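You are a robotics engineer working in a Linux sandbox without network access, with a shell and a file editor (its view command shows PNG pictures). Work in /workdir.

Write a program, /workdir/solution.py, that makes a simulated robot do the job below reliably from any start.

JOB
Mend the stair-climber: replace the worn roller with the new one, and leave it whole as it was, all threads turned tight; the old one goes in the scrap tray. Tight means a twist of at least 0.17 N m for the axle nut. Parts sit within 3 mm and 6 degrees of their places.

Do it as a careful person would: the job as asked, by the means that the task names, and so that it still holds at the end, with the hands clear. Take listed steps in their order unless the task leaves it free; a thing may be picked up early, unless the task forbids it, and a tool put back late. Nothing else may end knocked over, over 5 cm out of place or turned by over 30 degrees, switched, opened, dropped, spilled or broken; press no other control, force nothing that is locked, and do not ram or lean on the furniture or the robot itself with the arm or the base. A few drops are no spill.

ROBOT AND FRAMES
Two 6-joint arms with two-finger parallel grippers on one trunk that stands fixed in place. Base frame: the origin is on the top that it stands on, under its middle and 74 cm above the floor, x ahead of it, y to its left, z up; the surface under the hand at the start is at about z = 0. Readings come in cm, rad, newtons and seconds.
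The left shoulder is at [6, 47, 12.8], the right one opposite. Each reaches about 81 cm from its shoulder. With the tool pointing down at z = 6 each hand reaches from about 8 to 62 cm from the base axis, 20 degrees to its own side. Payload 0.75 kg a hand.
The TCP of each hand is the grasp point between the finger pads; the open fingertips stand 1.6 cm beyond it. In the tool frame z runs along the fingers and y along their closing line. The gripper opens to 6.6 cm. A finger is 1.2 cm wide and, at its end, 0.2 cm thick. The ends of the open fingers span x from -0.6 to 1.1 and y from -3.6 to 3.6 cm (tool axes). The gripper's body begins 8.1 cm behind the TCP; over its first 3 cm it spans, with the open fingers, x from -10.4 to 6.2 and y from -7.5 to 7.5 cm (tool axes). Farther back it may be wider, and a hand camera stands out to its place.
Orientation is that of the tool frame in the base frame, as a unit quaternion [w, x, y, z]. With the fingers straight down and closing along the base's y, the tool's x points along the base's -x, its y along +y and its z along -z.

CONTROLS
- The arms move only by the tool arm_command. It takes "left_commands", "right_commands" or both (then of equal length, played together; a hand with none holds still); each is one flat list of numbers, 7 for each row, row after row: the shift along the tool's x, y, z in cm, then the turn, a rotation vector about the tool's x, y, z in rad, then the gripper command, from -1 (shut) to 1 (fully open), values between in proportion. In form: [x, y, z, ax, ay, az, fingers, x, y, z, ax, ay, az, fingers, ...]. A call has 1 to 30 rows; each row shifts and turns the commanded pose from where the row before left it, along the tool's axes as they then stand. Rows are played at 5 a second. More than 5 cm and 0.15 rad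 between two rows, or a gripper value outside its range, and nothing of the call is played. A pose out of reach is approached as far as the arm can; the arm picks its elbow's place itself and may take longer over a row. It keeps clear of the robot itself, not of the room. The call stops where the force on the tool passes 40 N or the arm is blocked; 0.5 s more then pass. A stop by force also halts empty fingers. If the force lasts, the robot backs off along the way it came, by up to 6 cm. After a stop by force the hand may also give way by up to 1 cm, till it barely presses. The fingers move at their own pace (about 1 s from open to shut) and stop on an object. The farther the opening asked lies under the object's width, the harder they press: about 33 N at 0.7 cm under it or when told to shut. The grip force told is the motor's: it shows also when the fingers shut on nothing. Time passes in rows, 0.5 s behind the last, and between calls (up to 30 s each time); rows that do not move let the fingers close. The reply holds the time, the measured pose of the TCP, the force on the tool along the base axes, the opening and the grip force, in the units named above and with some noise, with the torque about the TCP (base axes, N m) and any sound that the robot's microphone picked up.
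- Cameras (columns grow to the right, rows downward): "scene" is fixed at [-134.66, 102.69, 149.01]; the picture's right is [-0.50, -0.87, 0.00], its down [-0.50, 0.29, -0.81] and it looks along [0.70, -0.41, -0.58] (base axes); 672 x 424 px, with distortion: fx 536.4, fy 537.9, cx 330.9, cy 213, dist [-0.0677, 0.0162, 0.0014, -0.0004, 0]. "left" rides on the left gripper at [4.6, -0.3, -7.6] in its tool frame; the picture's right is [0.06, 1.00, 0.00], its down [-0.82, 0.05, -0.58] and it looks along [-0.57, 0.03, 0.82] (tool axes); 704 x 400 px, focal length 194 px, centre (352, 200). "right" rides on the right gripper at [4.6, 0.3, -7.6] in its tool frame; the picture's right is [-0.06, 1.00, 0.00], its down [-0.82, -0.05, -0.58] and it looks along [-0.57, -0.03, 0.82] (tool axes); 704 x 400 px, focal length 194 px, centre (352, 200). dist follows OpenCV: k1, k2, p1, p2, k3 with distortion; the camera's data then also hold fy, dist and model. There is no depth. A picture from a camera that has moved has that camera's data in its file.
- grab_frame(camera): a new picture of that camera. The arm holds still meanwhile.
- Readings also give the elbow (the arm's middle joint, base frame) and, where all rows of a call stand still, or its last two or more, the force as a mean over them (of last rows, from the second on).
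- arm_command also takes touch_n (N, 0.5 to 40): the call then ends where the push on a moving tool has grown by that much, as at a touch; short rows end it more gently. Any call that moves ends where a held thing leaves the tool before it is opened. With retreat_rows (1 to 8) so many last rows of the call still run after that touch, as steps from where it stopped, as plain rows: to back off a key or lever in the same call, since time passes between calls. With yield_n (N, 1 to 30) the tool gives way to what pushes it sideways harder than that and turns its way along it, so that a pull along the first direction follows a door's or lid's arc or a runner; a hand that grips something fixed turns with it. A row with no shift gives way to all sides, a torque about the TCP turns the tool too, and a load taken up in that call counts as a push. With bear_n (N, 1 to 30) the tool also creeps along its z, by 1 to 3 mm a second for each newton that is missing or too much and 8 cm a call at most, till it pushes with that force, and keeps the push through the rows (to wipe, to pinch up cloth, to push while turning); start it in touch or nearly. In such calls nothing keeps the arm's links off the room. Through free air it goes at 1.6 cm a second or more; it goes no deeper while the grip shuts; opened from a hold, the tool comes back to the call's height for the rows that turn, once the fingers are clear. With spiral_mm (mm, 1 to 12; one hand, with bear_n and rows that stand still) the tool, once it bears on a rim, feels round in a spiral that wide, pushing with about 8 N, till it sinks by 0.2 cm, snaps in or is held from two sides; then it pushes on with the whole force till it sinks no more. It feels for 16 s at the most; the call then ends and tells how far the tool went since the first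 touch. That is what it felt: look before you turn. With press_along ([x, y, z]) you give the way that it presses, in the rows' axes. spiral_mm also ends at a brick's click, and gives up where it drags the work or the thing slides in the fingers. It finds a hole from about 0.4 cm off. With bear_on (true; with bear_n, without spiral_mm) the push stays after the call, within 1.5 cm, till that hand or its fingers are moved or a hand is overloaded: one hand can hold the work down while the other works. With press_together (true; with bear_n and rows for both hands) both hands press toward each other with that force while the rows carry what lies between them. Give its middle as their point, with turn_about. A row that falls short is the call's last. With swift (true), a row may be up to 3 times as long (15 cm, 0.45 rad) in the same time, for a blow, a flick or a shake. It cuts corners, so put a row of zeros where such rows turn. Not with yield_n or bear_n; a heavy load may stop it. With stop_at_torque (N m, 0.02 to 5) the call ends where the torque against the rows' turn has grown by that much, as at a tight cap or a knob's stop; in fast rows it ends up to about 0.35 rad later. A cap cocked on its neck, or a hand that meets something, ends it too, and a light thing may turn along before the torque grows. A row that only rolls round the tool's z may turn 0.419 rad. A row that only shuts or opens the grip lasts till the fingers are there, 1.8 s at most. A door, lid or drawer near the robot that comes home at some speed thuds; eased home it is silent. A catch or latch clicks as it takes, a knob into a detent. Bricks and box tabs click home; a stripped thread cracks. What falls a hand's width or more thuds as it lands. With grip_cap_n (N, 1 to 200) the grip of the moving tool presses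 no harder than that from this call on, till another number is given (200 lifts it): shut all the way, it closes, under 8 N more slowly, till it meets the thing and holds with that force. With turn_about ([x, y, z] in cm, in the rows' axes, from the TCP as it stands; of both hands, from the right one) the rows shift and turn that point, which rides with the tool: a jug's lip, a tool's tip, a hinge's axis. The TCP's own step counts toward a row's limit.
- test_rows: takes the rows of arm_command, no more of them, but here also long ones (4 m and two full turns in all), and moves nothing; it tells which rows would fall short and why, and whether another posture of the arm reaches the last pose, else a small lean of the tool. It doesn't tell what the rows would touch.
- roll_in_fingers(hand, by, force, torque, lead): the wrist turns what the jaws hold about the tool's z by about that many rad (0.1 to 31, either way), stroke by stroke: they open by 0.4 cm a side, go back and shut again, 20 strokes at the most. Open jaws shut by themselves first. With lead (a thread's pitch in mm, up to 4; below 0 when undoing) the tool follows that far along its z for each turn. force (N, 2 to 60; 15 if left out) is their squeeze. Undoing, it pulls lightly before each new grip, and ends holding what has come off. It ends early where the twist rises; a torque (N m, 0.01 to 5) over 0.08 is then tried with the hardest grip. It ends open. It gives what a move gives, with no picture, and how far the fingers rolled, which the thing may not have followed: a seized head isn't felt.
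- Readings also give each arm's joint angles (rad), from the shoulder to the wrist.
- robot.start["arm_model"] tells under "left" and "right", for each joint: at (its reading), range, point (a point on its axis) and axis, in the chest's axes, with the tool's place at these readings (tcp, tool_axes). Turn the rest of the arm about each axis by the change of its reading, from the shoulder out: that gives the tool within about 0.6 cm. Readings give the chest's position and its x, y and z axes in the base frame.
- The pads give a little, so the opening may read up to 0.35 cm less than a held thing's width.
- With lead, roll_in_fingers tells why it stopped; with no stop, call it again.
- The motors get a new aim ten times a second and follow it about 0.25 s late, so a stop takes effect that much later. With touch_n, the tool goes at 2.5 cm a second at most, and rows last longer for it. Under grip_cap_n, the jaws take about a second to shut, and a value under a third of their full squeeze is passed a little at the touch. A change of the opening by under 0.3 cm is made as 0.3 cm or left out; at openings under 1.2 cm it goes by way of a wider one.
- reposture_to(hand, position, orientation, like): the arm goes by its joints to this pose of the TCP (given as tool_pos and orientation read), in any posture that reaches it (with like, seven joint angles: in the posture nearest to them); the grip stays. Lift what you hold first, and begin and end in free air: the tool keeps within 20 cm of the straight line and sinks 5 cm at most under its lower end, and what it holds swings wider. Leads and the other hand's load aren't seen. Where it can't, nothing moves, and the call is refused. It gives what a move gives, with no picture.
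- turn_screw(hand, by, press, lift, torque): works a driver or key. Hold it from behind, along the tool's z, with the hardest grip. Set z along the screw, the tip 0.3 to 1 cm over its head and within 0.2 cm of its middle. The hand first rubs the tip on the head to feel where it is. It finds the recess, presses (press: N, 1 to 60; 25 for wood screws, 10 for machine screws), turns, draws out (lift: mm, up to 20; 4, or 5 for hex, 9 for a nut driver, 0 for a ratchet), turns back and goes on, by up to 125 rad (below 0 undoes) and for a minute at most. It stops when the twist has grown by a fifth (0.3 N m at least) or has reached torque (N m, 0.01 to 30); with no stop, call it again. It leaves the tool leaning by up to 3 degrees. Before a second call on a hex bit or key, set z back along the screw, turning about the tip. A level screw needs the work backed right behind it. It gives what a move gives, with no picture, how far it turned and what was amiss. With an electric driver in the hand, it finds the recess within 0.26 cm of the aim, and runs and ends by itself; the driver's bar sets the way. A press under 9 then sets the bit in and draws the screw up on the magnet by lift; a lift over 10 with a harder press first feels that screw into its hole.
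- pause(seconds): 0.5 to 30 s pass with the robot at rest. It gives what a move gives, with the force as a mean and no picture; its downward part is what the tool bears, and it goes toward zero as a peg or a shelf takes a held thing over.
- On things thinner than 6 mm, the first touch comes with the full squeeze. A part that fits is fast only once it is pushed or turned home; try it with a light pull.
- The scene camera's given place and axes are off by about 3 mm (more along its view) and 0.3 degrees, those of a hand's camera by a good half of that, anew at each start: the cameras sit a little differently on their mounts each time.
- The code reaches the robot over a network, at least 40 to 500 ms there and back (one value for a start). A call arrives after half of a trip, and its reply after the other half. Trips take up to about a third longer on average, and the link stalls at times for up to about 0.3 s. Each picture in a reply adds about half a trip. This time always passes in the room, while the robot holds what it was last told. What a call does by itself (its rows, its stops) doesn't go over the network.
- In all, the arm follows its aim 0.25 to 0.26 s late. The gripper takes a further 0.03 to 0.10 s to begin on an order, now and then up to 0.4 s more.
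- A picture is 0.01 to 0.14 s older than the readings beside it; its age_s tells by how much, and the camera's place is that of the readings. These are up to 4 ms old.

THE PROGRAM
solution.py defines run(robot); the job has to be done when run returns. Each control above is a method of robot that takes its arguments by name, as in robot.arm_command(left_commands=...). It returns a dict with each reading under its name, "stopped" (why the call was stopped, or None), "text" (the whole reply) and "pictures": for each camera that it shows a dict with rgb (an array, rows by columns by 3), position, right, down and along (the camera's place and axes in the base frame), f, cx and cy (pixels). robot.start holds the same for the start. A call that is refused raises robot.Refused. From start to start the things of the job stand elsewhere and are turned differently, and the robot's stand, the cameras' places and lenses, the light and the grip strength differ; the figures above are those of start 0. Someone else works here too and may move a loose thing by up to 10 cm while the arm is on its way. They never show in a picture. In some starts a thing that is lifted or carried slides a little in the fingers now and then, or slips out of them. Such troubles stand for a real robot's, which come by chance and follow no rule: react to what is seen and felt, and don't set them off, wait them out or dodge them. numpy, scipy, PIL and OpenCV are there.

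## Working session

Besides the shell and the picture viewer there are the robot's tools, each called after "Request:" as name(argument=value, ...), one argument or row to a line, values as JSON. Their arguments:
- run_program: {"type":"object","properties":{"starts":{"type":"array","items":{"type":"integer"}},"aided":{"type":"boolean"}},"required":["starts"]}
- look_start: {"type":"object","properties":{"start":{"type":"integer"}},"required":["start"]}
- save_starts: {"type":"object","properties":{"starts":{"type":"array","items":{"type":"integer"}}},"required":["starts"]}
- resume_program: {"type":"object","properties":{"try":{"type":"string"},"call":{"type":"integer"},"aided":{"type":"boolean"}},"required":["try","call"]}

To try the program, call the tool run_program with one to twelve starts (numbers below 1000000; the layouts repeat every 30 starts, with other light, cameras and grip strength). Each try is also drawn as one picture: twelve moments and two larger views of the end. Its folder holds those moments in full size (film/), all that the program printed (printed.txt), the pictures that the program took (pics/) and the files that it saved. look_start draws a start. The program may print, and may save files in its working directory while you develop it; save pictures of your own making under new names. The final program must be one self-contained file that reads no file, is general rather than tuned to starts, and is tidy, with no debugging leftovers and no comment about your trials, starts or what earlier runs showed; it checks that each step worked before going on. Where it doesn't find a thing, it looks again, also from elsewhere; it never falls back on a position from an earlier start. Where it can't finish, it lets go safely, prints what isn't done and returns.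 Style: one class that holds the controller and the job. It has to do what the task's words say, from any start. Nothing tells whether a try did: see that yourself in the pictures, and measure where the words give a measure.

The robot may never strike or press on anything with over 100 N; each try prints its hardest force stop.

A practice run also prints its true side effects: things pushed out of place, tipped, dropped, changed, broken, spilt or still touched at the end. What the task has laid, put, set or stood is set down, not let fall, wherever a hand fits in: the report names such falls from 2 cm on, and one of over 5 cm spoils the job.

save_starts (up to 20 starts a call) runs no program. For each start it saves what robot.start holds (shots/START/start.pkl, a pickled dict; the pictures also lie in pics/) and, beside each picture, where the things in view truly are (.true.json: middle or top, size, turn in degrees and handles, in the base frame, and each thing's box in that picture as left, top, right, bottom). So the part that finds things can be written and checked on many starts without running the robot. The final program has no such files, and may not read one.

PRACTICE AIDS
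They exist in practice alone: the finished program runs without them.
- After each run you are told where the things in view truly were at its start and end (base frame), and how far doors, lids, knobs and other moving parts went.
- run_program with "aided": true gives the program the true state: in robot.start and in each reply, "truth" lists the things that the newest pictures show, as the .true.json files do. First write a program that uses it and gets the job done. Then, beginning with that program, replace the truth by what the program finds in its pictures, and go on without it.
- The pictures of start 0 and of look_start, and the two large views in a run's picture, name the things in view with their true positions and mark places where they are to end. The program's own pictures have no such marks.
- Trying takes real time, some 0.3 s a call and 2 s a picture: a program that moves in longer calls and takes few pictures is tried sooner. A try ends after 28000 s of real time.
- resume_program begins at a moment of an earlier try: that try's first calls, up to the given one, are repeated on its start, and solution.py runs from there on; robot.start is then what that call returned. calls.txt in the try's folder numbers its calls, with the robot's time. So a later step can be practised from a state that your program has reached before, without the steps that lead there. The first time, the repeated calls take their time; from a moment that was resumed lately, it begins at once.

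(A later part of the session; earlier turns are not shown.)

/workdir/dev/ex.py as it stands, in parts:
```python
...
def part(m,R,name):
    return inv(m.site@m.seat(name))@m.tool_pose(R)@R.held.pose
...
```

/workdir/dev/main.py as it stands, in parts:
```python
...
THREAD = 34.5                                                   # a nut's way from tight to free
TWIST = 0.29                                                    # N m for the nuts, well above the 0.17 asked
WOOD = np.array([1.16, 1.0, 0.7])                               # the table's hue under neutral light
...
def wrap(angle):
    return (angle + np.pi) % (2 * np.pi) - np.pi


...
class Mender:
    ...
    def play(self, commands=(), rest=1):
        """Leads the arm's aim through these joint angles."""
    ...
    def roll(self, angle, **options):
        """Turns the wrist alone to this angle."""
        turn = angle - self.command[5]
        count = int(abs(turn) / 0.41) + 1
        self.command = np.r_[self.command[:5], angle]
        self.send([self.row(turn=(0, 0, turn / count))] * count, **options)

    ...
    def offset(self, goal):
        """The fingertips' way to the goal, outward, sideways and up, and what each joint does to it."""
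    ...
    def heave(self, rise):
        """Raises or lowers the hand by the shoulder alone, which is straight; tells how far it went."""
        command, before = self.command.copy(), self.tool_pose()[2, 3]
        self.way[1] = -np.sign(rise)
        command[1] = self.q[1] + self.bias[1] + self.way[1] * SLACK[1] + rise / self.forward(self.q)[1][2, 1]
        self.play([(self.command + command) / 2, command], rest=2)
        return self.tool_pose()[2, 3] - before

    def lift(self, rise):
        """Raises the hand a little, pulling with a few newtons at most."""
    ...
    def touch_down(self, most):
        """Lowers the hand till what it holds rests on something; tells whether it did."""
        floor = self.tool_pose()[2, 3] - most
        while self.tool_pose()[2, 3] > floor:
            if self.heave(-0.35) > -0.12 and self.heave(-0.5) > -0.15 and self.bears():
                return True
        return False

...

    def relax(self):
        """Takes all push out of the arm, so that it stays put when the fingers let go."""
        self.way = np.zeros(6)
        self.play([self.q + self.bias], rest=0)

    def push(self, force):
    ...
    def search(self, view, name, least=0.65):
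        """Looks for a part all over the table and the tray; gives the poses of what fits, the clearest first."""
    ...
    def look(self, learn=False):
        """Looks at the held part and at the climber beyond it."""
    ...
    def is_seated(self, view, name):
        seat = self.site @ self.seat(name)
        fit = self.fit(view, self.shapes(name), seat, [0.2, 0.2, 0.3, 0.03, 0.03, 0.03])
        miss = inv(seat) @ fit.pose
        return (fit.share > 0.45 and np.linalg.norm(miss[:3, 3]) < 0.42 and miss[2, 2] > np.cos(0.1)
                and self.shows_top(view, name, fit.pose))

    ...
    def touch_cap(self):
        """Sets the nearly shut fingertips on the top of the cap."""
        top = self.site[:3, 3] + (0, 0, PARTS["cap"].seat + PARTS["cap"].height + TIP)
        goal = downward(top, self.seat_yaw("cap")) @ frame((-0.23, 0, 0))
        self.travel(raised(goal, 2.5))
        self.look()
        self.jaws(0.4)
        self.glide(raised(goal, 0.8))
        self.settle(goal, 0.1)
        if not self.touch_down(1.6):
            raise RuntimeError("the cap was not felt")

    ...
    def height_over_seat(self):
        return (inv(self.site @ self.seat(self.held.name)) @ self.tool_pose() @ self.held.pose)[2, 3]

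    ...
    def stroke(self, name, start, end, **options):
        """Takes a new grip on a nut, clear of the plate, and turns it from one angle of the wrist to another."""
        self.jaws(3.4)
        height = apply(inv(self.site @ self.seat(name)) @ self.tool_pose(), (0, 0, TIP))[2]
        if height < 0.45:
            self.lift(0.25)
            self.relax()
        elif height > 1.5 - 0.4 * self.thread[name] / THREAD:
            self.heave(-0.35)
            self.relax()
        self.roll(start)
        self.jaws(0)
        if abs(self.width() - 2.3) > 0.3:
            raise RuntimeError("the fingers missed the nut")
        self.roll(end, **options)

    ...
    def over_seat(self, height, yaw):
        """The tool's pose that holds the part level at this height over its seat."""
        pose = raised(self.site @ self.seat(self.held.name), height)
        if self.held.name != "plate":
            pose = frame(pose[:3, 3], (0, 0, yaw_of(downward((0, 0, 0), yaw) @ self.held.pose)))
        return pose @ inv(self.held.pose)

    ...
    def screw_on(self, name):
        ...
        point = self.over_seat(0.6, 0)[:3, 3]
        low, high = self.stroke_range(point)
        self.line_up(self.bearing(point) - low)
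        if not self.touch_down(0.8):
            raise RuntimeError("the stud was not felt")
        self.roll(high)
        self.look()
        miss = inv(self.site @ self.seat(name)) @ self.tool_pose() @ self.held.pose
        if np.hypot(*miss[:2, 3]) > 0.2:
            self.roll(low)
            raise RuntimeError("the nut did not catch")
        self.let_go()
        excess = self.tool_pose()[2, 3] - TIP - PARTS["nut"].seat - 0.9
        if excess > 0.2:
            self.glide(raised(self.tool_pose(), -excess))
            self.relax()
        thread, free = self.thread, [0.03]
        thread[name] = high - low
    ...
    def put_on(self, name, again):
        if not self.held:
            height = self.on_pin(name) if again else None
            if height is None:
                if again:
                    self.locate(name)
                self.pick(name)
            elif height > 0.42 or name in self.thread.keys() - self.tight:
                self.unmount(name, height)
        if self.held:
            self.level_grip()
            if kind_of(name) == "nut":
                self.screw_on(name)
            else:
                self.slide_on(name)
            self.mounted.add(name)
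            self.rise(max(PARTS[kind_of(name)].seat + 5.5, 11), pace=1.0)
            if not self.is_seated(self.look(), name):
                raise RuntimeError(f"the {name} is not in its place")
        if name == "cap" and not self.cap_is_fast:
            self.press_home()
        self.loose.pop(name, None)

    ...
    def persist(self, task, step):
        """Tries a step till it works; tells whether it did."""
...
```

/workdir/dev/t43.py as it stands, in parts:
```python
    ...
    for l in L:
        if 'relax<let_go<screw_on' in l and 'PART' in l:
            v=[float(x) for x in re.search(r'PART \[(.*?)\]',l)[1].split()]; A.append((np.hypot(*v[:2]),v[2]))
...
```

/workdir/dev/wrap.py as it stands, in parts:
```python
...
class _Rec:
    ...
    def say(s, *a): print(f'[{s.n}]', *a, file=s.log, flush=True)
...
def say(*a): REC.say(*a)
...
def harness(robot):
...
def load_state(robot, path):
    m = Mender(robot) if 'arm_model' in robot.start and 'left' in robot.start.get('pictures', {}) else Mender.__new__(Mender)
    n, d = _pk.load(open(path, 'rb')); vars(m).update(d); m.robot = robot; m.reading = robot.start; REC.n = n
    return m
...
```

```bash
cd /workdir; awk -F'[][]' '$2>=596 && $2<=762' runs/030_start70/raw.txt | grep -v "settle<" | grep -v "    fit" | cut -c1-175 | sed -E 's/<put_on//; s/<screw_on//' | awk 'NR<=22 || NR%4==0'; sed -n '/STATE put_onnut0/,/STATE put_onnut1/p' runs/030_start70/log.txt | cut -c1-200
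```

```text
[596] 907.2 move<rise<travel tip [ -1.49 -28.2   13.59] ax [0.3 0.1] j6 -0.06 lag [ 17   2 -28  -7  20  22] F [0.9, 0.6, -6.2] Tz -0.01 w 2.33
[598] 917.3 move<travel<line_up tip [-3.3   4.45  9.97] ax [ 0.6 -0. ] j6 -2.91 lag [  1   2 -20   5  12   4] F [4.4, 12.1, 2.9] Tz -0.02 w 2.33 PART [-6.7 -0.2 22.2] [-0.6  0
[600] 918.9 glide<line_up tip [-2.73  4.35  9.02] ax [0.1 0. ] j6 -2.91 lag [ -3  31 -41   8  22   9] F [-6.8, -16.5, -2.9] Tz 0.01 w 2.33 PART [-2.  -1.8 12.9] [-0.1
[601] 920.0 glide<line_up tip [-2.55  4.63  8.9 ] ax [0.1 0.8] j6 -2.90 lag [ -4  33 -41   8  26   8] F [0.1, 0.1, 3.0] Tz 0.01 w 2.33 PART [-0.2  1.1 11.7] [-0.1 -0.
[602] 921.2 glide<line_up tip [-2.46  4.57  8.64] ax [-0.1  0.6] j6 -2.90 lag [ -1  31 -40   4  28   6] F [-4.0, -7.6, -0.2] Tz 0.0 w 2.33 PART [0.6 0.5 9.1] [ 0.2 -0
[603] 922.1 snap<snap<look tip [-2.44  4.56  8.62] ax [-0.1  0.5] j6 -2.90 lag [ -2  31 -40   5  28   4] F [-2.9, -9.3, -0.9] Tz -0.02 w 2.33 PART [0.8 0.4 8.9] [ 0.1 -0.1]
[607] 925.5 heave<touch_down tip [-2.5   4.6   8.55] ax [-0.1  0.2] j6 -2.90 lag [ -2  32 -41   6  32   4] F [-0.6, -0.5, 1.9] Tz -0.04 w 2.33 PART [-0.   0.3  8.4] [
[608] 927.0 heave<touch_down tip [-2.53  4.5   8.51] ax [-0.4 -0. ] j6 -2.90 lag [  0  34 -41   3  28   6] F [-2.6, -6.2, 0.1] Tz -0.03 w 2.33 PART [-0.3 -0.8  7.9] [
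[609] 928.3 bears<touch_down tip [-2.58  4.45  8.2 ] ax [-0.7 -0.6] j6 -2.90 lag [  0  30 -35   2  20   5] F [-5.4, -16.6, -1.5] Tz -0.03 w 2.33 PART [-0.8 -1.3  4.9]
[610] 929.8 heave<touch_down tip [-2.56  4.48  8.19] ax [-0.6 -0.5] j6 -2.90 lag [ -1  35 -33   3  21   5] F [-1.9, -2.7, 6.1] Tz -0.01 w 2.33 PART [-0.7 -1.   4.8] [
[611] 931.4 heave<touch_down tip [-2.56  4.5   8.2 ] ax [-0.6 -0.7] j6 -2.90 lag [ -1  34 -24   3  13   4] F [-6.5, -16.3, 2.2] Tz -0.03 w 2.33 PART [-0.6 -0.8  4.8] 
[612] 932.7 bears<touch_down tip [-2.54  4.6   8.12] ax [-0.6 -0.5] j6 -2.90 lag [ -1  38 -24   3  18   5] F [3.2, 10.8, 15.5] Tz -0.01 w 2.33 PART [-0.5  0.2  4. ] [
[613] 936.4 roll tip [-2.56  4.56  7.97] ax [-0.5 -0.7] j6 2.83 lag [ -2  38 -28   5  21  19] F [-1.3, -1.9, 7.0] Tz 0.0 w 2.33 PART [-0.6 -0.3  2.5] [0.5 1.3]
[614] 937.3 snap<snap<look tip [-2.55  4.57  7.96] ax [-0.5 -0.7] j6 2.84 lag [ -2  38 -29   5  21  12] F [-1.8, -1.2, 8.2] Tz 0.1 w 2.33 PART [-0.5 -0.2  2.5] [0.5 1.3]
[616] 938.6 relax<let_go tip [-2.62  4.62  8.01] ax [ 0.1 -0.4] j6 2.84 lag [  3  15 -21   3  16  12] F [3.0, 6.6, 3.8] Tz -0.01 w 2.33 PART [-0.8  0.6  3.2] [-0.3  1
[617] 940.0 jaws<let_go tip [-2.63  4.6   7.99] ax [ 0.1 -0.4] j6 2.84 lag [  3  15 -22   3  16  12] F [3.0, 6.7, 3.6] Tz 0.03 w 3.52 PART [-0.9  0.5  2.9] [-0.2  1.1
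[618] 941.1 jaws<stroke tip [-2.65  4.59  7.93] ax [ 0.1 -0.5] j6 2.84 lag [  2  14 -23   2  16  12] F [2.5, 5.9, 2.7] Tz 0.02 w 3.52
[619] 944.9 roll<stroke tip [-2.72  4.48  7.73] ax [ 0.2 -0.9] j6 -2.85 lag [  0  14 -30   7  17   0] F [-5.6, -12.5, -4.0] Tz -0.04 w 3.52
[620] 946.4 jaws<stroke tip [-2.68  4.52  7.68] ax [ 0.3 -0.7] j6 -2.85 lag [  0  14 -32   8  22   2] F [6.3, 14.0, 6.2] Tz -0.01 w 2.35
[621] 950.1 roll<stroke tip [-2.7   4.49  7.57] ax [ 0.2 -0.8] j6 2.83 lag [  0  14 -36   7  24  19] F [-2.2, -4.6, 0.4] Tz 0.01 w 2.33
[622] 951.4 jaws<stroke tip [-2.76  4.42  7.41] ax [ 0.1 -1. ] j6 2.85 lag [  0  14 -41   7  26   4] F [4.8, 12.4, 2.8] Tz 0.02 w 3.44
[623] 952.9 heave<lift<stroke tip [-2.78  4.44  7.56] ax [ 0.1 -0.9] j6 2.85 lag [  0  -4 -37   5  22   4] F [2.3, 7.9, -0.6] Tz 0.02 w 3.44
[625] 957.3 roll<stroke tip [-2.82  4.2   7.13] ax [ 0.5 -1.6] j6 -2.84 lag [  3  16 -39   6  24 -14] F [1.6, 3.3, 2.1] Tz -0.07 w 3.44
[629] 961.8 roll tip [-3.06  4.36  7.15] ax [ 0.2 -1.3] j6 -2.27 lag [  4  14 -21  -9  18  49] F [-1.3, 1.6, -1.4] Tz 0.1 w 2.33
[633] 965.4 roll tip [-3.2   4.58  7.26] ax [ 0.2 -0.8] j6 -1.27 lag [  1  14 -17 -11  21  52] F [-1.2, 1.7, 1.2] Tz 0.1 w 2.33
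[637] 969.1 roll tip [-2.83  4.72  7.22] ax [ 0.8 -0.4] j6 -0.27 lag [  4  12 -15  -4  31  51] F [2.0, 3.3, -4.5] Tz 0.06 w 2.33
[641] 972.9 roll tip [-2.5   4.48  7.14] ax [ 0.9 -0.9] j6 0.74 lag [ 10  10 -13  -1  25  45] F [7.9, 16.6, 5.9] Tz 0.02 w 2.33
[645] 976.7 roll tip [-2.5   4.11  7.13] ax [ 0.6 -1.7] j6 1.74 lag [ 12  11 -17   0  11  47] F [3.3, 3.5, 1.9] Tz 0.08 w 2.33
[649] 980.5 roll tip [-2.61  4.11  7.16] ax [ 0.6 -1.6] j6 2.74 lag [ 10  15 -23   0  15  48] F [1.3, -0.4, 1.8] Tz 0.08 w 2.33
[653] 986.0 lift<stroke tip [-2.93  4.33  7.33] ax [ 0.5 -1.2] j6 2.75 lag [  5  -7 -20  -5  17  37] F [1.2, 2.5, -3.0] Tz -0.02 w 3.42
[657] 992.9 roll<stroke tip [-2.86  4.31  7.28] ax [ 0.4 -1.2] j6 -2.80 lag [  8  15 -23  -5  19  49] F [3.5, 8.7, 5.7] Tz 0.06 w 2.37
[661] 996.8 roll tip [-3.11  4.39  7.27] ax [ 0.2 -1. ] j6 -1.80 lag [  4  16 -26  -9  22  47] F [-1.0, 2.2, 0.0] Tz 0.06 w 2.37
[665] 1000.4 roll tip [-3.    4.56  7.28] ax [ 0.4 -0.5] j6 -0.80 lag [  6  16 -25  -9  30  55] F [-0.3, -0.2, -3.0] Tz 0.1 w 2.35
[669] 1004.2 roll tip [-2.73  4.53  7.25] ax [ 0.6 -0.5] j6 0.20 lag [ 10  14 -23  -7  31  51] F [3.1, 4.6, -0.9] Tz 0.05 w 2.35
[673] 1007.9 roll tip [-2.58  4.33  7.2 ] ax [ 0.7 -1. ] j6 1.20 lag [ 11  14 -25  -2  26  52] F [1.7, 3.5, 0.2] Tz 0.05 w 2.35
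[677] 1011.6 roll tip [-2.6   4.17  7.24] ax [ 0.6 -1.4] j6 2.20 lag [ 12  14 -23  -2  17  48] F [2.3, 0.4, 0.2] Tz 0.06 w 2.35
[681] 1016.5 heave<lift<stroke tip [-2.87  4.33  7.18] ax [ 0.4 -1.2] j6 2.71 lag [  8  -4 -25  -6  22  41] F [6.4, 17.6, 3.0] Tz -0.01 w 3.36
[685] 1023.5 roll<stroke tip [-2.83  4.19  7.37] ax [ 0.5 -1.4] j6 -2.88 lag [  6  15 -28  -1  22  31] F [2.5, 7.0, 2.7] Tz 0.02 w 3.36
[689] 1027.6 roll tip [-3.03  4.27  7.48] ax [ 0.  -1.2] j6 -2.30 lag [  6  15 -24 -10  18  52] F [-2.9, -1.0, -0.2] Tz 0.05 w 2.38
[693] 1031.4 roll tip [-3.1   4.49  7.57] ax [ 0.1 -0.8] j6 -1.30 lag [  4  14 -19 -12  22  52] F [2.1, 9.5, -0.5] Tz 0.1 w 2.38
[697] 1035.2 roll tip [-2.82  4.57  7.53] ax [ 0.6 -0.5] j6 -0.30 lag [  6  13 -19  -5  30  54] F [-2.3, -7.5, -10.9] Tz 0.03 w 2.37
[701] 1039.0 roll tip [-2.61  4.39  7.45] ax [ 0.6 -0.8] j6 0.70 lag [ 10  13 -20  -4  27  52] F [1.5, 0.7, -3.7] Tz 0.04 w 2.37
[705] 1042.7 roll tip [-2.59  4.16  7.35] ax [ 0.5 -1.5] j6 1.70 lag [ 11  12 -22  -2  19  48] F [1.8, -1.0, -2.7] Tz 0.03 w 2.37
[709] 1046.5 roll tip [-2.71  4.11  7.35] ax [ 0.2 -1.6] j6 2.70 lag [ 10  13 -24  -5  17  51] F [1.2, -0.1, -1.9] Tz 0.07 w 2.37
[713] 1052.0 lift<stroke tip [-2.82  4.15  7.64] ax [ 0.3 -1.2] j6 2.71 lag [  8  -9 -28  -6  19  43] F [5.7, 14.9, -0.1] Tz 0.0 w 3.38
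[717] 1058.8 roll<stroke tip [-2.88  4.19  7.63] ax [ 0.2 -1.1] j6 -2.80 lag [  5  16 -23  -6  19  51] F [-2.3, -5.6, 0.0] Tz 0.04 w 2.33
[721] 1062.9 roll tip [-3.11  4.31  7.7 ] ax [ 0.  -0.9] j6 -1.81 lag [  2  15 -19 -10  17  56] F [-1.3, -0.4, 0.8] Tz 0.1 w 2.34
[725] 1066.6 roll tip [-3.01  4.5   7.7 ] ax [ 0.2 -0.4] j6 -0.81 lag [  3  14 -18 -11  26  60] F [0.4, 4.0, 0.7] Tz 0.06 w 2.33
[729] 1070.7 roll tip [-2.73  4.45  7.67] ax [ 0.5 -0.5] j6 0.20 lag [  7  11 -14  -6  24  48] F [0.0, -1.7, -0.3] Tz 0.06 w 2.33
[733] 1074.5 roll tip [-2.67  4.28  7.55] ax [ 0.4 -0.9] j6 1.20 lag [  8  11 -18  -5  22  54] F [1.7, 3.6, 0.3] Tz 0.06 w 2.33
[737] 1078.1 roll tip [-2.73  4.19  7.51] ax [ 0.3 -1.1] j6 2.20 lag [  8  13 -22  -6  21  55] F [3.3, 10.0, 3.8] Tz 0.03 w 2.33
[741] 1082.8 heave<lift<stroke tip [-2.78  4.07  7.44] ax [ 0.2 -1.5] j6 2.70 lag [  7  -5 -25  -5  18  46] F [5.5, 13.5, 0.1] Tz -0.01 w 3.44
[745] 1089.9 roll<stroke tip [-2.7   4.17  7.89] ax [ 0.4 -0.9] j6 -2.88 lag [  7  15 -20  -4  18  32] F [3.1, 10.1, 2.4] Tz 0.01 w 3.44
[749] 1094.2 roll tip [-2.88  4.27  7.88] ax [ 0.2 -0.8] j6 -2.32 lag [  5  15 -19  -9  19  68] F [-4.6, -12.9, -2.5] Tz 0.21 w 2.38
[753] 1097.9 roll tip [-2.9   4.44  7.92] ax [ 0.3 -0.4] j6 -2.00 lag [  3  14 -16  -8  23  69] F [3.3, 13.0, 2.4] Tz 0.35 w 2.38
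[757] 1101.6 relax tip [-3.16  4.56  7.87] ax [ 0.1 -0.2] j6 -1.79 lag [  5  15 -23  -4  20  36] F [4.6, 13.5, 5.2] Tz -0.08 w 2.34
[762] 1107.3 jaws<straddle<pick tip [-3.15  4.37 11.26] ax [-0.4 -0.6] j6 -1.79 lag [  7  19 -32  -5  20  40] F [-4.1, -12.6, -4.4] Tz -0.01 w 3.93
[580] STATE put_onnut0 real 1387 clock 884.3
[591] straddle (nut1,[ 25.32 -28.64  -0.07],0.76,_) -> [ 25.42 -28.52  -0.05] tip [ -1.46 -28.04   0.5 ] ax [ 0. -0.] j6 -0.07 lag [ 14  16  -9 -10  25  26] F [-1.1, 0.6, 1.7] Tz 0.02 w 3.94
[592] grip (nut1,[ 25.42 -28.52  -0.05]) -> None tip [ -1.48 -28.06   0.5 ] ax [-0.1 -0.1] j6 -0.07 lag [ 14  15  -8 -10  24  26] F [-0.1, 0.1, 2.7] Tz -0.03 w 2.33
[595]   held nut1 [-0.4  0.  21.4] [ 0.2 -0.1]
[595] stroke_range ([24.36  3.94  9.94]) -> (-2.85,2.85) 
[599]   held nut1 [-0.3  0.  21.3] [ 0.4 -0.2]
[604]   held nut1 [-0.2 -0.  21.2] [ 0.5 -0. ]
[606]   held nut1 [-0.2 -0.1 21.2] [ 0.6 -0. ]
[606] line_up (4.07) -> None tip [-2.49  4.61  8.59] ax [-0.1  0.3] j6 -2.90 lag [ -2  31 -40   7  32   4] F [-2.2, -4.6, 1.0] Tz -0.01 w 2.33 PART [0.1 0.4 8.7] [0.4 0.2]
[612] touch_down (0.80) -> True tip [-2.54  4.6   8.12] ax [-0.6 -0.5] j6 -2.90 lag [ -1  38 -24   3  18   5] F [3.2, 10.8, 15.5] Tz -0.01 w 2.33 PART [-0.5  0.2  4. ] [1. 1.]
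[615]   held nut1 [-0.3 -0.2 20.9] [ 0.7 -0.2]
[627]   ! arm_command {'stop_at_torque': 0.2} ['stopped in row 2 (right hand): the torque grew by the amount asked; the commanded pose is now the measured one']
[758] screw_on (nut1) -> None tip [-3.13  4.42  7.87] ax [ 0.3 -0.6] j6 -1.79 lag [  5  15 -24   1  16  42] F [-3.2, -8.6, -3.0] Tz 0.0 w 3.63
[761] is_seated (V,nut1) -> True 
[761] put_on (nut1,False) -> None 
[761] STATE put_onnut1 real 2032 clock 1105.6
```

```bash
cd /workdir; cat dev/t34.py; cat dev/mkres.py; cat > dev/t44.py <<'E'
import sys,re,glob,numpy as np
np.set_printoptions(suppress=True,linewidth=200,precision=2)
AX=np.array([[5.2,0],[-2.6,4.5],[-2.6,-4.5]])
for d in sorted(glob.glob(f'runs/{sys.argv[1]}_*')):
    out=[]
    for phase in ('unscrew','screw_on'):
        H=[[],[],[]]
        for l in open(d+'/raw.txt'):
            if 'jaws<stroke<'+phase in l:
                p=np.array([float(x) for x in re.search(r'tip \[(.*?)\]',l)[1].split()]); w=float(re.search(r' w (\S+)',l)[1])
                k=np.argmin(np.linalg.norm(AX-p[:2],axis=1))
                if w<3: H[k].append((p[2],np.linalg.norm(AX[k]-p[:2])))
        for h in H:
            h=np.array(h)
            if len(h): out.append(f'{h[:,0].min():.1f}-{h[:,0].max():.1f}/{h[:,1].max():.2f}')
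    print(d[5:],' '.join(out))
E
python dev/t44.py 030
```

```text
import re,glob,sys,numpy as np
U=[];S=[]
for d in sorted(sum([glob.glob(f'/workdir/runs/{r}_*') for r in sys.argv[1:]],[])):
    for l in open(d+'/raw.txt'):
        m=re.search(r'jaws<stroke<(\w+) tip \[([^\]]*)\].*lag \[([^\]]*)\].* w ([\d.]+)',l)
        if m and float(m[4])>3:
            (U if m[1]=='unscrew' else S).append((float(m[2].split()[2])-7.2,float(m[3].split()[1])))
for n,A in (('unscrew',U),('screw',S)):
    A=np.array(A); print(n,len(A),np.percentile(A[:,0],[0,1,5,25,50,75,95,99,100]).round(2),np.percentile(A[:,1],[0,5,50,95,100]))
import sys
def build(run,tag,n,body):
    src=open('/workdir/dev/main.py').read()+open('/workdir/dev/wrap.py').read()+f'''
def run(robot):
    r = harness(robot)
    try:
        m = load_state(r, '/workdir/runs/{run}/state_{tag}.pkl')
        st = _pk.load(open('/workdir/runs/{run}/v/{n:04d}.pkl', 'rb'))['state']; st.pop('bare'); vars(m).update(st); REC.n = {n}
        m.failed = []; m.reading = robot.start; m.play()
        {body}
    except Exception as e:
        say(_tb.format_exc()); print('ENDED', repr(e)[:200])
'''
    open('/workdir/solution.py','w').write(src.replace("s.clock = robot.start['clock']","s.clock = robot.start.get('clock')"))
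if __name__=='__main__':
    build(sys.argv[1],sys.argv[2],int(sys.argv[3]),sys.argv[4])
030_start65 7.7-7.9/0.16 7.9-8.1/0.12 7.9-8.2/0.12 8.1-8.1/0.32 7.9-7.9/0.23 8.1-8.2/0.12
030_start66 8.0-8.2/0.16 7.8-7.9/0.15 7.7-7.8/0.27 8.1-8.3/0.11 8.1-8.2/0.19 8.0-8.0/0.13
030_start67 8.0-8.1/0.15 7.9-8.2/0.19 8.0-8.2/0.32 8.2-8.2/0.21 8.0-8.0/0.28 8.1-8.2/0.15
030_start68 7.8-8.1/0.11 7.7-7.8/0.31 7.9-8.2/0.16 8.1-8.4/0.40 8.1-8.2/0.32 8.2-8.3/0.09
030_start69 8.1-8.2/0.17 7.9-8.2/0.14 7.8-8.0/0.21 8.2-8.3/0.33 7.9-8.1/0.31 8.2-8.3/0.16
030_start70 7.9-8.2/0.21 7.8-8.1/0.13 7.8-8.0/0.20 8.0-8.1/0.12 7.1-7.9/0.48 8.1-8.3/0.29
030_start71 7.8-8.0/0.18 8.0-8.1/0.09 7.8-8.1/0.25 7.8-7.9/0.23 8.1-8.2/0.30 7.9-8.0/0.28
030_start72 8.0-8.2/0.11 8.0-8.1/0.16 7.9-8.1/0.11 8.1-8.1/0.16 7.8-7.9/0.22 8.0-8.2/0.12
030_start73 7.8-7.9/0.11 8.0-8.1/0.19 7.9-8.1/0.21 8.0-8.0/0.18 8.2-8.2/0.19 7.9-8.0/0.18
030_start74 7.9-8.2/0.07 7.8-7.8/0.15 7.9-8.2/0.33 8.0-8.1/0.23 7.8-7.9/0.19 8.1-8.2/0.09
030_start75 8.0-8.1/0.16 7.9-8.1/0.14 7.8-8.1/0.07 8.2-8.3/0.07 8.0-8.3/0.23 8.1-8.2/0.15
030_start76 7.9-8.1/0.17 7.9-8.1/0.13 8.0-8.2/0.17 8.1-8.3/0.21 8.1-8.2/0.10 8.2-8.3/0.19
```

```bash
cd /workdir; python - <<'E'
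s=open('dev/main.py').read()
def rep(a,b):
    global s
    assert s.count(a)==1,(a,s.count(a))
    s=s.replace(a,b)
rep('''TWIST = 0.29 ''','''SEATED = 0.6                                                    # how far off its seat a seated part may look
TWIST = 0.29 ''')
rep('np.linalg.norm(miss[:3, 3]) < 0.42 and','np.linalg.norm(miss[:3, 3]) < SEATED and')
rep('elif height > 0.42 or name','elif height > SEATED or name')
rep('''        if np.hypot(*miss[:2, 3]) > 0.2:
            self.roll(low)''','''        if np.hypot(*miss[:2, 3]) > 0.28:
            self.roll(low)''')
rep('''    def relax(self):
        """Takes all push out of the arm, so that it stays put when the fingers let go."""
        self.way = np.zeros(6)
        self.play([self.q + self.bias], rest=0)
''','''    def relax(self, joints=slice(None)):
        """Takes all push out of these joints, so that the arm stays put when the fingers let go."""
        command = self.command.copy()
        command[joints], self.way[joints] = (self.q + self.bias)[joints], 0
        self.play([command], rest=0)
''')
rep('''            self.lift(0.25)
            self.relax()
''','''            self.lift(0.75 - height)
            self.relax(joints=1)
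''')
rep('''            self.heave(-0.35)
            self.relax()
''','''            self.heave(-0.35)
            self.relax(joints=1)
''')
rep('''                self.look()
                goal = self.over_seat(self.height_over_seat(), yaw)
                if np.hypot(*self.offset(goal)[0][:2]) < (0.08 if edge == part.edge else 0.2):
                    break
''','''                self.look()
                height = self.height_over_seat()
                goal, close = self.over_seat(height, yaw), edge == part.edge and height > edge - part.seat
                if np.hypot(*self.offset(goal)[0][:2]) < (0.08 if close else 0.2):
                    break
''')
open('dev/main.py','w').write(s)
E
cat > dev/mkres2.py <<'E'
import sys
run,tag,body=sys.argv[1:4]
src=open('/workdir/dev/main.py').read()+open('/workdir/dev/wrap.py').read()+f'''
def run(robot):
    r = harness(robot)
    try:
        m = load_state(r, '/workdir/runs/{run}/state_{tag}.pkl')
        m.reading = robot.start; m.play()
        def go(name): print(name, m.persist('put on ' + name, partial(m.put_on, name)))
        {body}
    except Exception as e:
        say(_tb.format_exc()); print('ENDED', repr(e)[:200])
'''
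open('/workdir/solution.py','w').write(src.replace("s.clock = robot.start['clock']","s.clock = robot.start.get('clock')"))
E
python dev/mkres2.py 030_start70 put_onnut0 "go('nut1'); go('nut2'); m.persist('sq', m.square_up); go('collar'); p0 = Mender.press; Mender.press = lambda self, most: p0(self, most) if most > 30 else self.relax(); go('cap'); m.persist('back', m.withdraw)"
sed -n 578,583p runs/030_start70/calls.txt | cut -c1-150
```

```text
578 883.4 s arm_command
579 884.3 s arm_command
580 884.5 s grab_frame
581 885.9 s arm_command
582 887.0 s arm_command
583 893.5 s arm_command
```

Request:
resume_program(
  try="030_start70",
  call=580,
  aided=true,
)

```text
start 70: the program ran to its end; ended at 1277 s after 268 calls; force stops 0; side effects: none; picture: runs/031_start70/film.png
truly, at the start (base frame, cm): inner star plate middle [27.8, 0.0, 5.4], turned -90.0 degrees; trolley roller middle [31.7, 0.0, 4.7], turned -90.0 degrees; trolley roller middle [23.9, 4.5, 4.7], turned -90.0 degrees; roller middle [33.2, -26.2, 1.0], turned -150.0 degrees; outer star plate middle [27.8, 0.0, 7.5], turned -90.0 degrees; hub collar middle [26.5, 0.0, 8.7], turned -90.0 degrees; axle nut middle [31.7, 0.0, 8.0], turned -90.0 degrees; axle nut middle [23.9, 4.5, 8.0], turned -90.0 degrees; axle nut middle [23.9, -4.5, 8.0], turned -90.0 degrees; hub cap middle [26.5, 0.0, 10.2], turned -90.0 degrees; worn roller middle [23.9, -4.5, 4.7], turned -90.0 degrees; scrap top [17.9, 27.8, 0.4], turned -125.0 degrees; climber leaflet middle [51.2, 3.2, 13.3], turned -89.0 degrees; scrap tray middle [17.9, 27.8, 1.5], turned -125.0 degrees
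truly, at the end (base frame, cm): inner star plate middle [27.8, 0.1, 5.4], turned -90.0 degrees; trolley roller middle [31.7, 0.0, 4.7], turned -89.0 degrees; trolley roller middle [24.0, 4.6, 4.7], turned -90.0 degrees; roller middle [23.9, -4.5, 4.7], turned -127.0 degrees; brass spacer middle [23.9, -4.4, 6.2], turned -105.0 degrees; outer star plate middle [27.8, 0.0, 7.5], turned -90.0 degrees; hub collar middle [26.4, 0.0, 8.7], turned -92.0 degrees; axle nut middle [31.7, 0.1, 8.0], turned 79.0 degrees; axle nut middle [23.9, 4.6, 8.0], turned 98.0 degrees; axle nut middle [23.9, -4.4, 8.0], turned 88.0 degrees; hub cap middle [26.5, 0.0, 10.2], turned -90.0 degrees; worn roller middle [15.8, 25.2, 1.4], turned -56.0 degrees; scrap top [17.9, 27.8, 0.4], turned -125.0 degrees; scrap tray middle [17.9, 27.8, 1.5], turned -125.0 degrees; climber leaflet middle [51.2, 3.2, 13.3], turned -89.0 degrees
nut1 True
nut2 True
collar True
cap True
```

```bash
cd /workdir; python dev/t44.py 031; sed -n '/STATE put_oncollar/,$p' runs/031_start70/log.txt | cut -c1-200; grep STATE runs/031_start70/log.txt | awk '{printf "%s %s  ", $1, $3}'; echo; grep -E "press<|touch_cap" runs/031_start70/raw.txt | cut -c1-170; grep "stroke<screw_on" runs/031_start70/raw.txt | head -30 | cut -c1-150
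```

```text
031_start70 7.9-8.1/0.19 8.2-8.2/0.14
[797] STATE put_oncollar real 747 clock 1208.2
[807] straddle (cap,[17.1  -8.22  0.05],2.86,_) -> [17.05 -8.09  0.15] tip [-9.98 -7.73  0.5 ] ax [ 0.1 -0. ] j6 -1.63 lag [  4  22 -14   9  11   6] F [0.6, 1.2, 4.0] Tz -0.03 w 4.24
[808] grip (cap,[17.05 -8.09  0.15]) -> None tip [-10.03  -7.72   0.47] ax [ 0. -0.] j6 -1.64 lag [  4  21 -13   7  11   7] F [-0.3, -2.5, 5.2] Tz -0.03 w 2.68
[811]   held cap [ 0.9 -0.1 19.6] [0.1 0.2]
[814]   held cap [ 0.9 -0.2 19.6] [0.  0.3]
[819]   held cap [ 0.8 -0.2 19.6] [0.  0.4]
[819] line_up (1.15) -> None tip [ 0.    0.05 10.54] ax [-0.2 -0.1] j6 -0.08 lag [  1  21 -29  -3  19  10] F [3.1, 4.2, 3.1] Tz 0.01 w 2.68 PART [-0.2 -0.3  8.8] [-0.2  0.2]
[821] sink (1.15,0.30) -> True tip [-0.02  0.05  9.99] ax [-0.2 -0.7] j6 -0.08 lag [ -1  33 -29   0  21   9] F [-1.1, -1.7, 2.0] Tz 0.01 w 2.68 PART [-0.5 -0.3  3.3] [-0.1  0.8]
[827] is_seated (V,cap) -> True 
[841] touch_down (1.60) -> True tip [ 0.05  0.27 11.11] ax [-0.5 -0.7] j6 -0.07 lag [ -1  41 -27   1  17  10] F [2.7, 6.2, 15.1] Tz 0.01 w 0.38
[841] touch_cap () -> None tip [ 0.05  0.27 11.11] ax [-0.5 -0.7] j6 -0.07 lag [ -1  41 -27   1  17  10] F [2.7, 6.2, 15.1] Tz 0.01 w 0.38
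[844]   ! arm_command {} ['heard: snap']
[845] press (34) -> None tip [ 0.03  0.2  11.03] ax [-0.4 -0.6] j6 -0.07 lag [  0  13 -38   0  24   7] F [-1.7, -4.2, -2.0] Tz 0.0 w 0.38
[847] press_home () -> None tip [-0.04  0.06 14.43] ax [-0.5 -1. ] j6 -0.08 lag [  0  14 -46   1  22   9] F [1.0, 1.6, -1.3] Tz 0.02 w 6.6
[847] put_on (cap,False) -> None 
[847] STATE put_oncap real 807 clock 1274.0
[656] put_onnut1  [741] put_onnut2  [797] put_oncollar  [847] put_oncap  
[828] 1249.3 move<travel<touch_cap tip [ 0.06  0.28 13.39] ax [-0.2 -0. ] j6 -0.07 lag [  0  -6 -40  -1  19  10] F [6.8, 14.3, 1.4] Tz 0.03 w 3.99
[830] 1251.3 jaws<touch_cap<press_home tip [ 0.05  0.35 13.4 ] ax [0.2 0.2] j6 -0.07 lag [ -1  -4 -41   1  23   9] F [7.5, 13.2, 2.9] Tz 0.06 w 0.38
[831] 1252.6 move<glide<touch_cap tip [-0.04  0.11 12.62] ax [ 0.  -0.3] j6 -0.07 lag [ -4  -2 -36   3  22   7] F [3.9, 8.3, -1.1] Tz -0.05 w 0.38
[832] 1253.7 glide<touch_cap<press_home tip [ 0.16  0.16 12.44] ax [0.1 0.1] j6 -0.07 lag [ -2  26 -32   3  17   6] F [-4.8, -10.6, -3.4] Tz -0.02 w 0.38
[833] 1254.9 glide<touch_cap<press_home tip [ 0.19  0.22 12.37] ax [0.1 0.1] j6 -0.07 lag [ -1  27 -25   5  12   6] F [-0.9, -3.2, 1.7] Tz -0.03 w 0.38
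[834] 1256.0 glide<touch_cap<press_home tip [ 0.15  0.19 11.91] ax [0.1 0.1] j6 -0.07 lag [  0  28 -32   5  20   5] F [2.2, 3.7, 3.7] Tz 0.01 w 0.38
[835] 1257.6 heave<touch_down<touch_cap tip [ 0.07  0.15 11.56] ax [-0.3 -0.2] j6 -0.07 lag [  0  28 -35   1  20  10] F [1.8, 0.6, 1.5] Tz 0.04 w 0.38
[836] 1259.1 heave<touch_down<touch_cap tip [ 0.06  0.15 11.4 ] ax [-0.4 -0.4] j6 -0.07 lag [  0  31 -36   1  21  10] F [-4.6, -9.2, -0.4] Tz 0.0 w 0.38
[837] 1260.6 heave<touch_down<touch_cap tip [ 0.05  0.18 11.3 ] ax [-0.4 -0.4] j6 -0.07 lag [  0  32 -37   2  23  10] F [1.6, 2.8, 3.3] Tz 0.0 w 0.38
[838] 1262.1 heave<touch_down<touch_cap tip [ 0.04  0.16 11.13] ax [-0.5 -0.9] j6 -0.07 lag [ -1  28 -29   2  14  10] F [-6.5, -13.4, -1.4] Tz 0.0 w 0.38
[839] 1263.6 heave<touch_down<touch_cap tip [ 0.06  0.18 11.12] ax [-0.5 -0.9] j6 -0.07 lag [  0  33 -28   2  14  10] F [0.0, 0.5, 8.1] Tz 0.02 w 0.38
[840] 1265.1 heave<touch_down<touch_cap tip [ 0.05  0.24 11.12] ax [-0.5 -0.7] j6 -0.07 lag [ -1  36 -28   2  16  10] F [-4.9, -9.9, 3.1] Tz -0.02 w 0.38
[841] 1266.5 bears<touch_down<touch_cap tip [ 0.05  0.27 11.11] ax [-0.5 -0.7] j6 -0.07 lag [ -1  41 -27   1  17  10] F [2.7, 6.2, 15.1] Tz 0.01 w 0.38
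[842] 1267.6 press<<lambda><press_home tip [ 0.05  0.25 11.1 ] ax [-0.5 -0.7] j6 -0.07 lag [ -1  49 -25   1  16  10] F [-0.1, -1.5, 13.3] Tz 0.01 w 0.38
[843] 1268.7 press<<lambda><press_home tip [ 0.05  0.25 11.09] ax [-0.5 -0.7] j6 -0.07 lag [ -1  58 -22   1  16  10] F [-1.8, -3.4, 15.3] Tz -0.02 w 0.38
[844] 1269.8 press<<lambda><press_home tip [ 0.03  0.24 11.  ] ax [-0.4 -0.6] j6 -0.07 lag [ -1  70 -28   1  25  10] F [3.8, 8.8, 25.5] Tz -0.03 w 0.38
[845] 1270.7 relax<press<<lambda> tip [ 0.03  0.2  11.03] ax [-0.4 -0.6] j6 -0.07 lag [  0  13 -38   0  24   7] F [-1.7, -4.2, -2.0] Tz 0.0 w 0.38
[617] 941.5 jaws<stroke<screw_on tip [-2.64  4.56  8.1 ] ax [-0.1 -0.6] j6 2.85 lag [  2  12 -30   2  22   7] F [4.2, 9.0, 2.0] Tz 0.01 w 3.52
[618] 945.2 roll<stroke<screw_on tip [-2.7   4.44  7.93] ax [-0.1 -0.9] j6 -2.85 lag [  1  13 -38   4  23  -3] F [-4.3, -10.0, -2.2] Tz -0.06 w 3.52
[619] 946.5 jaws<stroke<screw_on tip [-2.69  4.44  7.94] ax [-0.1 -0.9] j6 -2.86 lag [  1  13 -38   3  23   7] F [2.3, 3.7, 2.3] Tz 0.02 w 2.34
[620] 950.1 roll<stroke<screw_on tip [-2.74  4.48  7.83] ax [-0.  -0.8] j6 2.83 lag [ -1  13 -41   4  28  20] F [-0.5, 0.6, -0.2] Tz 0.01 w 2.33
[621] 951.4 jaws<stroke<screw_on tip [-2.78  4.45  7.79] ax [-0.1 -0.9] j6 2.84 lag [ -1  13 -43   3  28  10] F [4.9, 12.9, 3.2] Tz 0.06 w 3.42
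[622] 954.9 roll<stroke<screw_on tip [-2.73  4.42  7.91] ax [-0. -1.] j6 -2.85 lag [  0  13 -39   5  23  -4] F [-4.1, -10.2, -2.1] Tz -0.03 w 3.42
[623] 956.2 jaws<stroke<screw_on tip [-2.72  4.42  7.93] ax [-0.  -0.9] j6 -2.85 lag [  0  14 -39   5  23   2] F [-0.1, -4.0, 1.1] Tz -0.02 w 2.35
[624] 959.7 roll<stroke<screw_on tip [-2.78  4.4   7.84] ax [-0.2 -0.8] j6 2.83 lag [  0  16 -47   1  29  23] F [-2.1, -4.2, 0.1] Tz 0.05 w 2.33
[625] 961.0 jaws<stroke<screw_on tip [-2.77  4.41  7.86] ax [-0.2 -0.8] j6 2.84 lag [  0  17 -47   1  29  12] F [-2.8, -6.8, -2.2] Tz 0.0 w 3.44
[626] 964.5 roll<stroke<screw_on tip [-2.71  4.46  8.14] ax [-0.  -0.7] j6 -2.84 lag [  0  16 -36   4  22 -10] F [1.1, 0.8, 0.6] Tz 0.0 w 3.44
[627] 965.9 jaws<stroke<screw_on tip [-2.68  4.55  8.12] ax [ 0.1 -0.5] j6 -2.85 lag [  0  16 -38   4  27   5] F [3.9, 12.3, 5.1] Tz -0.01 w 2.35
[628] 969.4 roll<stroke<screw_on tip [-2.8   4.56  8.08] ax [-0.  -0.5] j6 2.83 lag [ -1  16 -38   2  27  21] F [0.2, -0.9, 0.4] Tz -0.02 w 2.34
[629] 970.7 jaws<stroke<screw_on tip [-2.73  4.52  8.07] ax [ 0.2 -0.6] j6 2.84 lag [ -1  16 -38   6  26   9] F [0.2, -2.6, -1.7] Tz 0.02 w 3.44
[630] 974.3 roll<stroke<screw_on tip [-2.77  4.45  7.97] ax [-0.2 -0.7] j6 -2.84 lag [  0  16 -43   2  27  -8] F [-2.6, -6.0, -2.2] Tz -0.01 w 3.44
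[631] 975.6 jaws<stroke<screw_on tip [-2.77  4.42  7.97] ax [-0.2 -0.8] j6 -2.86 lag [  0  16 -41   2  24   5] F [0.1, -0.1, -0.2] Tz -0.04 w 2.38
[632] 979.1 roll<stroke<screw_on tip [-2.64  4.49  8.06] ax [ 0.1 -0.7] j6 2.83 lag [  1  15 -38   6  26  22] F [2.4, 3.1, 0.7] Tz 0.08 w 2.37
[633] 980.5 jaws<stroke<screw_on tip [-2.66  4.48  8.33] ax [ 0.  -0.7] j6 2.84 lag [  1  15 -29   4  15  12] F [-5.3, -14.6, -4.1] Tz 0.04 w 3.38
[634] 984.0 roll<stroke<screw_on tip [-2.76  4.45  8.04] ax [-0.2 -0.8] j6 -2.84 lag [  0  15 -38   2  23  -6] F [-1.8, -7.5, -2.5] Tz -0.01 w 3.38
[635] 985.3 jaws<stroke<screw_on tip [-2.69  4.46  8.03] ax [-0.  -0.7] j6 -2.86 lag [  0  15 -38   4  24   5] F [-0.3, -1.8, 0.2] Tz -0.03 w 2.38
[636] 987.2 roll<stroke<screw_on tip [-2.72  4.48  8.03] ax [-0.1 -0.6] j6 -0.77 lag [  0  14 -37   3  24  20] F [0.2, 3.1, 1.7] Tz 0.07 w 2.38
[698] 1067.0 jaws<stroke<screw_on tip [-2.63 -4.53  8.21] ax [ 0.1 -0.8] j6 2.84 lag [  3  10 -22   0  17  11] F [-1.2, -3.2, -2.1] Tz -0.01 w 3.52
[699] 1070.5 roll<stroke<screw_on tip [-2.63 -4.53  8.22] ax [ 0.  -0.8] j6 -2.85 lag [  3  10 -21   0  17   0] F [1.5, 3.2, 1.0] Tz 0.06 w 3.52
[700] 1071.8 jaws<stroke<screw_on tip [-2.65 -4.52  8.21] ax [-0.  -0.7] j6 -2.86 lag [  3  10 -22  -1  18   8] F [1.5, 3.2, 1.0] Tz 0.0 w 2.34
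[701] 1075.3 roll<stroke<screw_on tip [-2.6  -4.51  8.19] ax [ 0.1 -0.7] j6 2.83 lag [  4  10 -23   0  20  24] F [-0.2, -1.1, -0.3] Tz 0.04 w 2.34
[702] 1076.7 jaws<stroke<screw_on tip [-2.57 -4.52  8.19] ax [ 0.2 -0.7] j6 2.84 lag [  4  10 -23   2  20   8] F [0.9, 0.1, -1.3] Tz 0.01 w 3.44
[703] 1080.2 roll<stroke<screw_on tip [-2.67 -4.59  8.2 ] ax [-0.1 -0.9] j6 -2.85 lag [  4  10 -23  -2  15   0] F [0.2, 0.5, -0.6] Tz -0.04 w 3.44
[704] 1081.7 jaws<stroke<screw_on tip [-2.64 -4.63  8.2 ] ax [ 0.  -0.9] j6 -2.86 lag [  3  10 -23   1  15   7] F [-0.2, -0.6, 0.2] Tz -0.04 w 2.35
[705] 1085.3 roll<stroke<screw_on tip [-2.65 -4.57  8.2 ] ax [-0.  -0.9] j6 2.83 lag [  3  10 -22   0  15  17] F [-0.8, -4.4, 0.2] Tz 0.02 w 2.35
[706] 1086.6 jaws<stroke<screw_on tip [-2.67 -4.54  8.22] ax [ 0.1 -0.9] j6 2.84 lag [  2  10 -22   1  16   8] F [-1.5, -4.6, -3.1] Tz 0.02 w 3.36
[707] 1090.2 roll<stroke<screw_on tip [-2.67 -4.51  8.24] ax [-0.  -0.7] j6 -2.85 lag [  3  10 -21  -1  17   0] F [2.3, 5.2, 2.5] Tz 0.03 w 3.36
```

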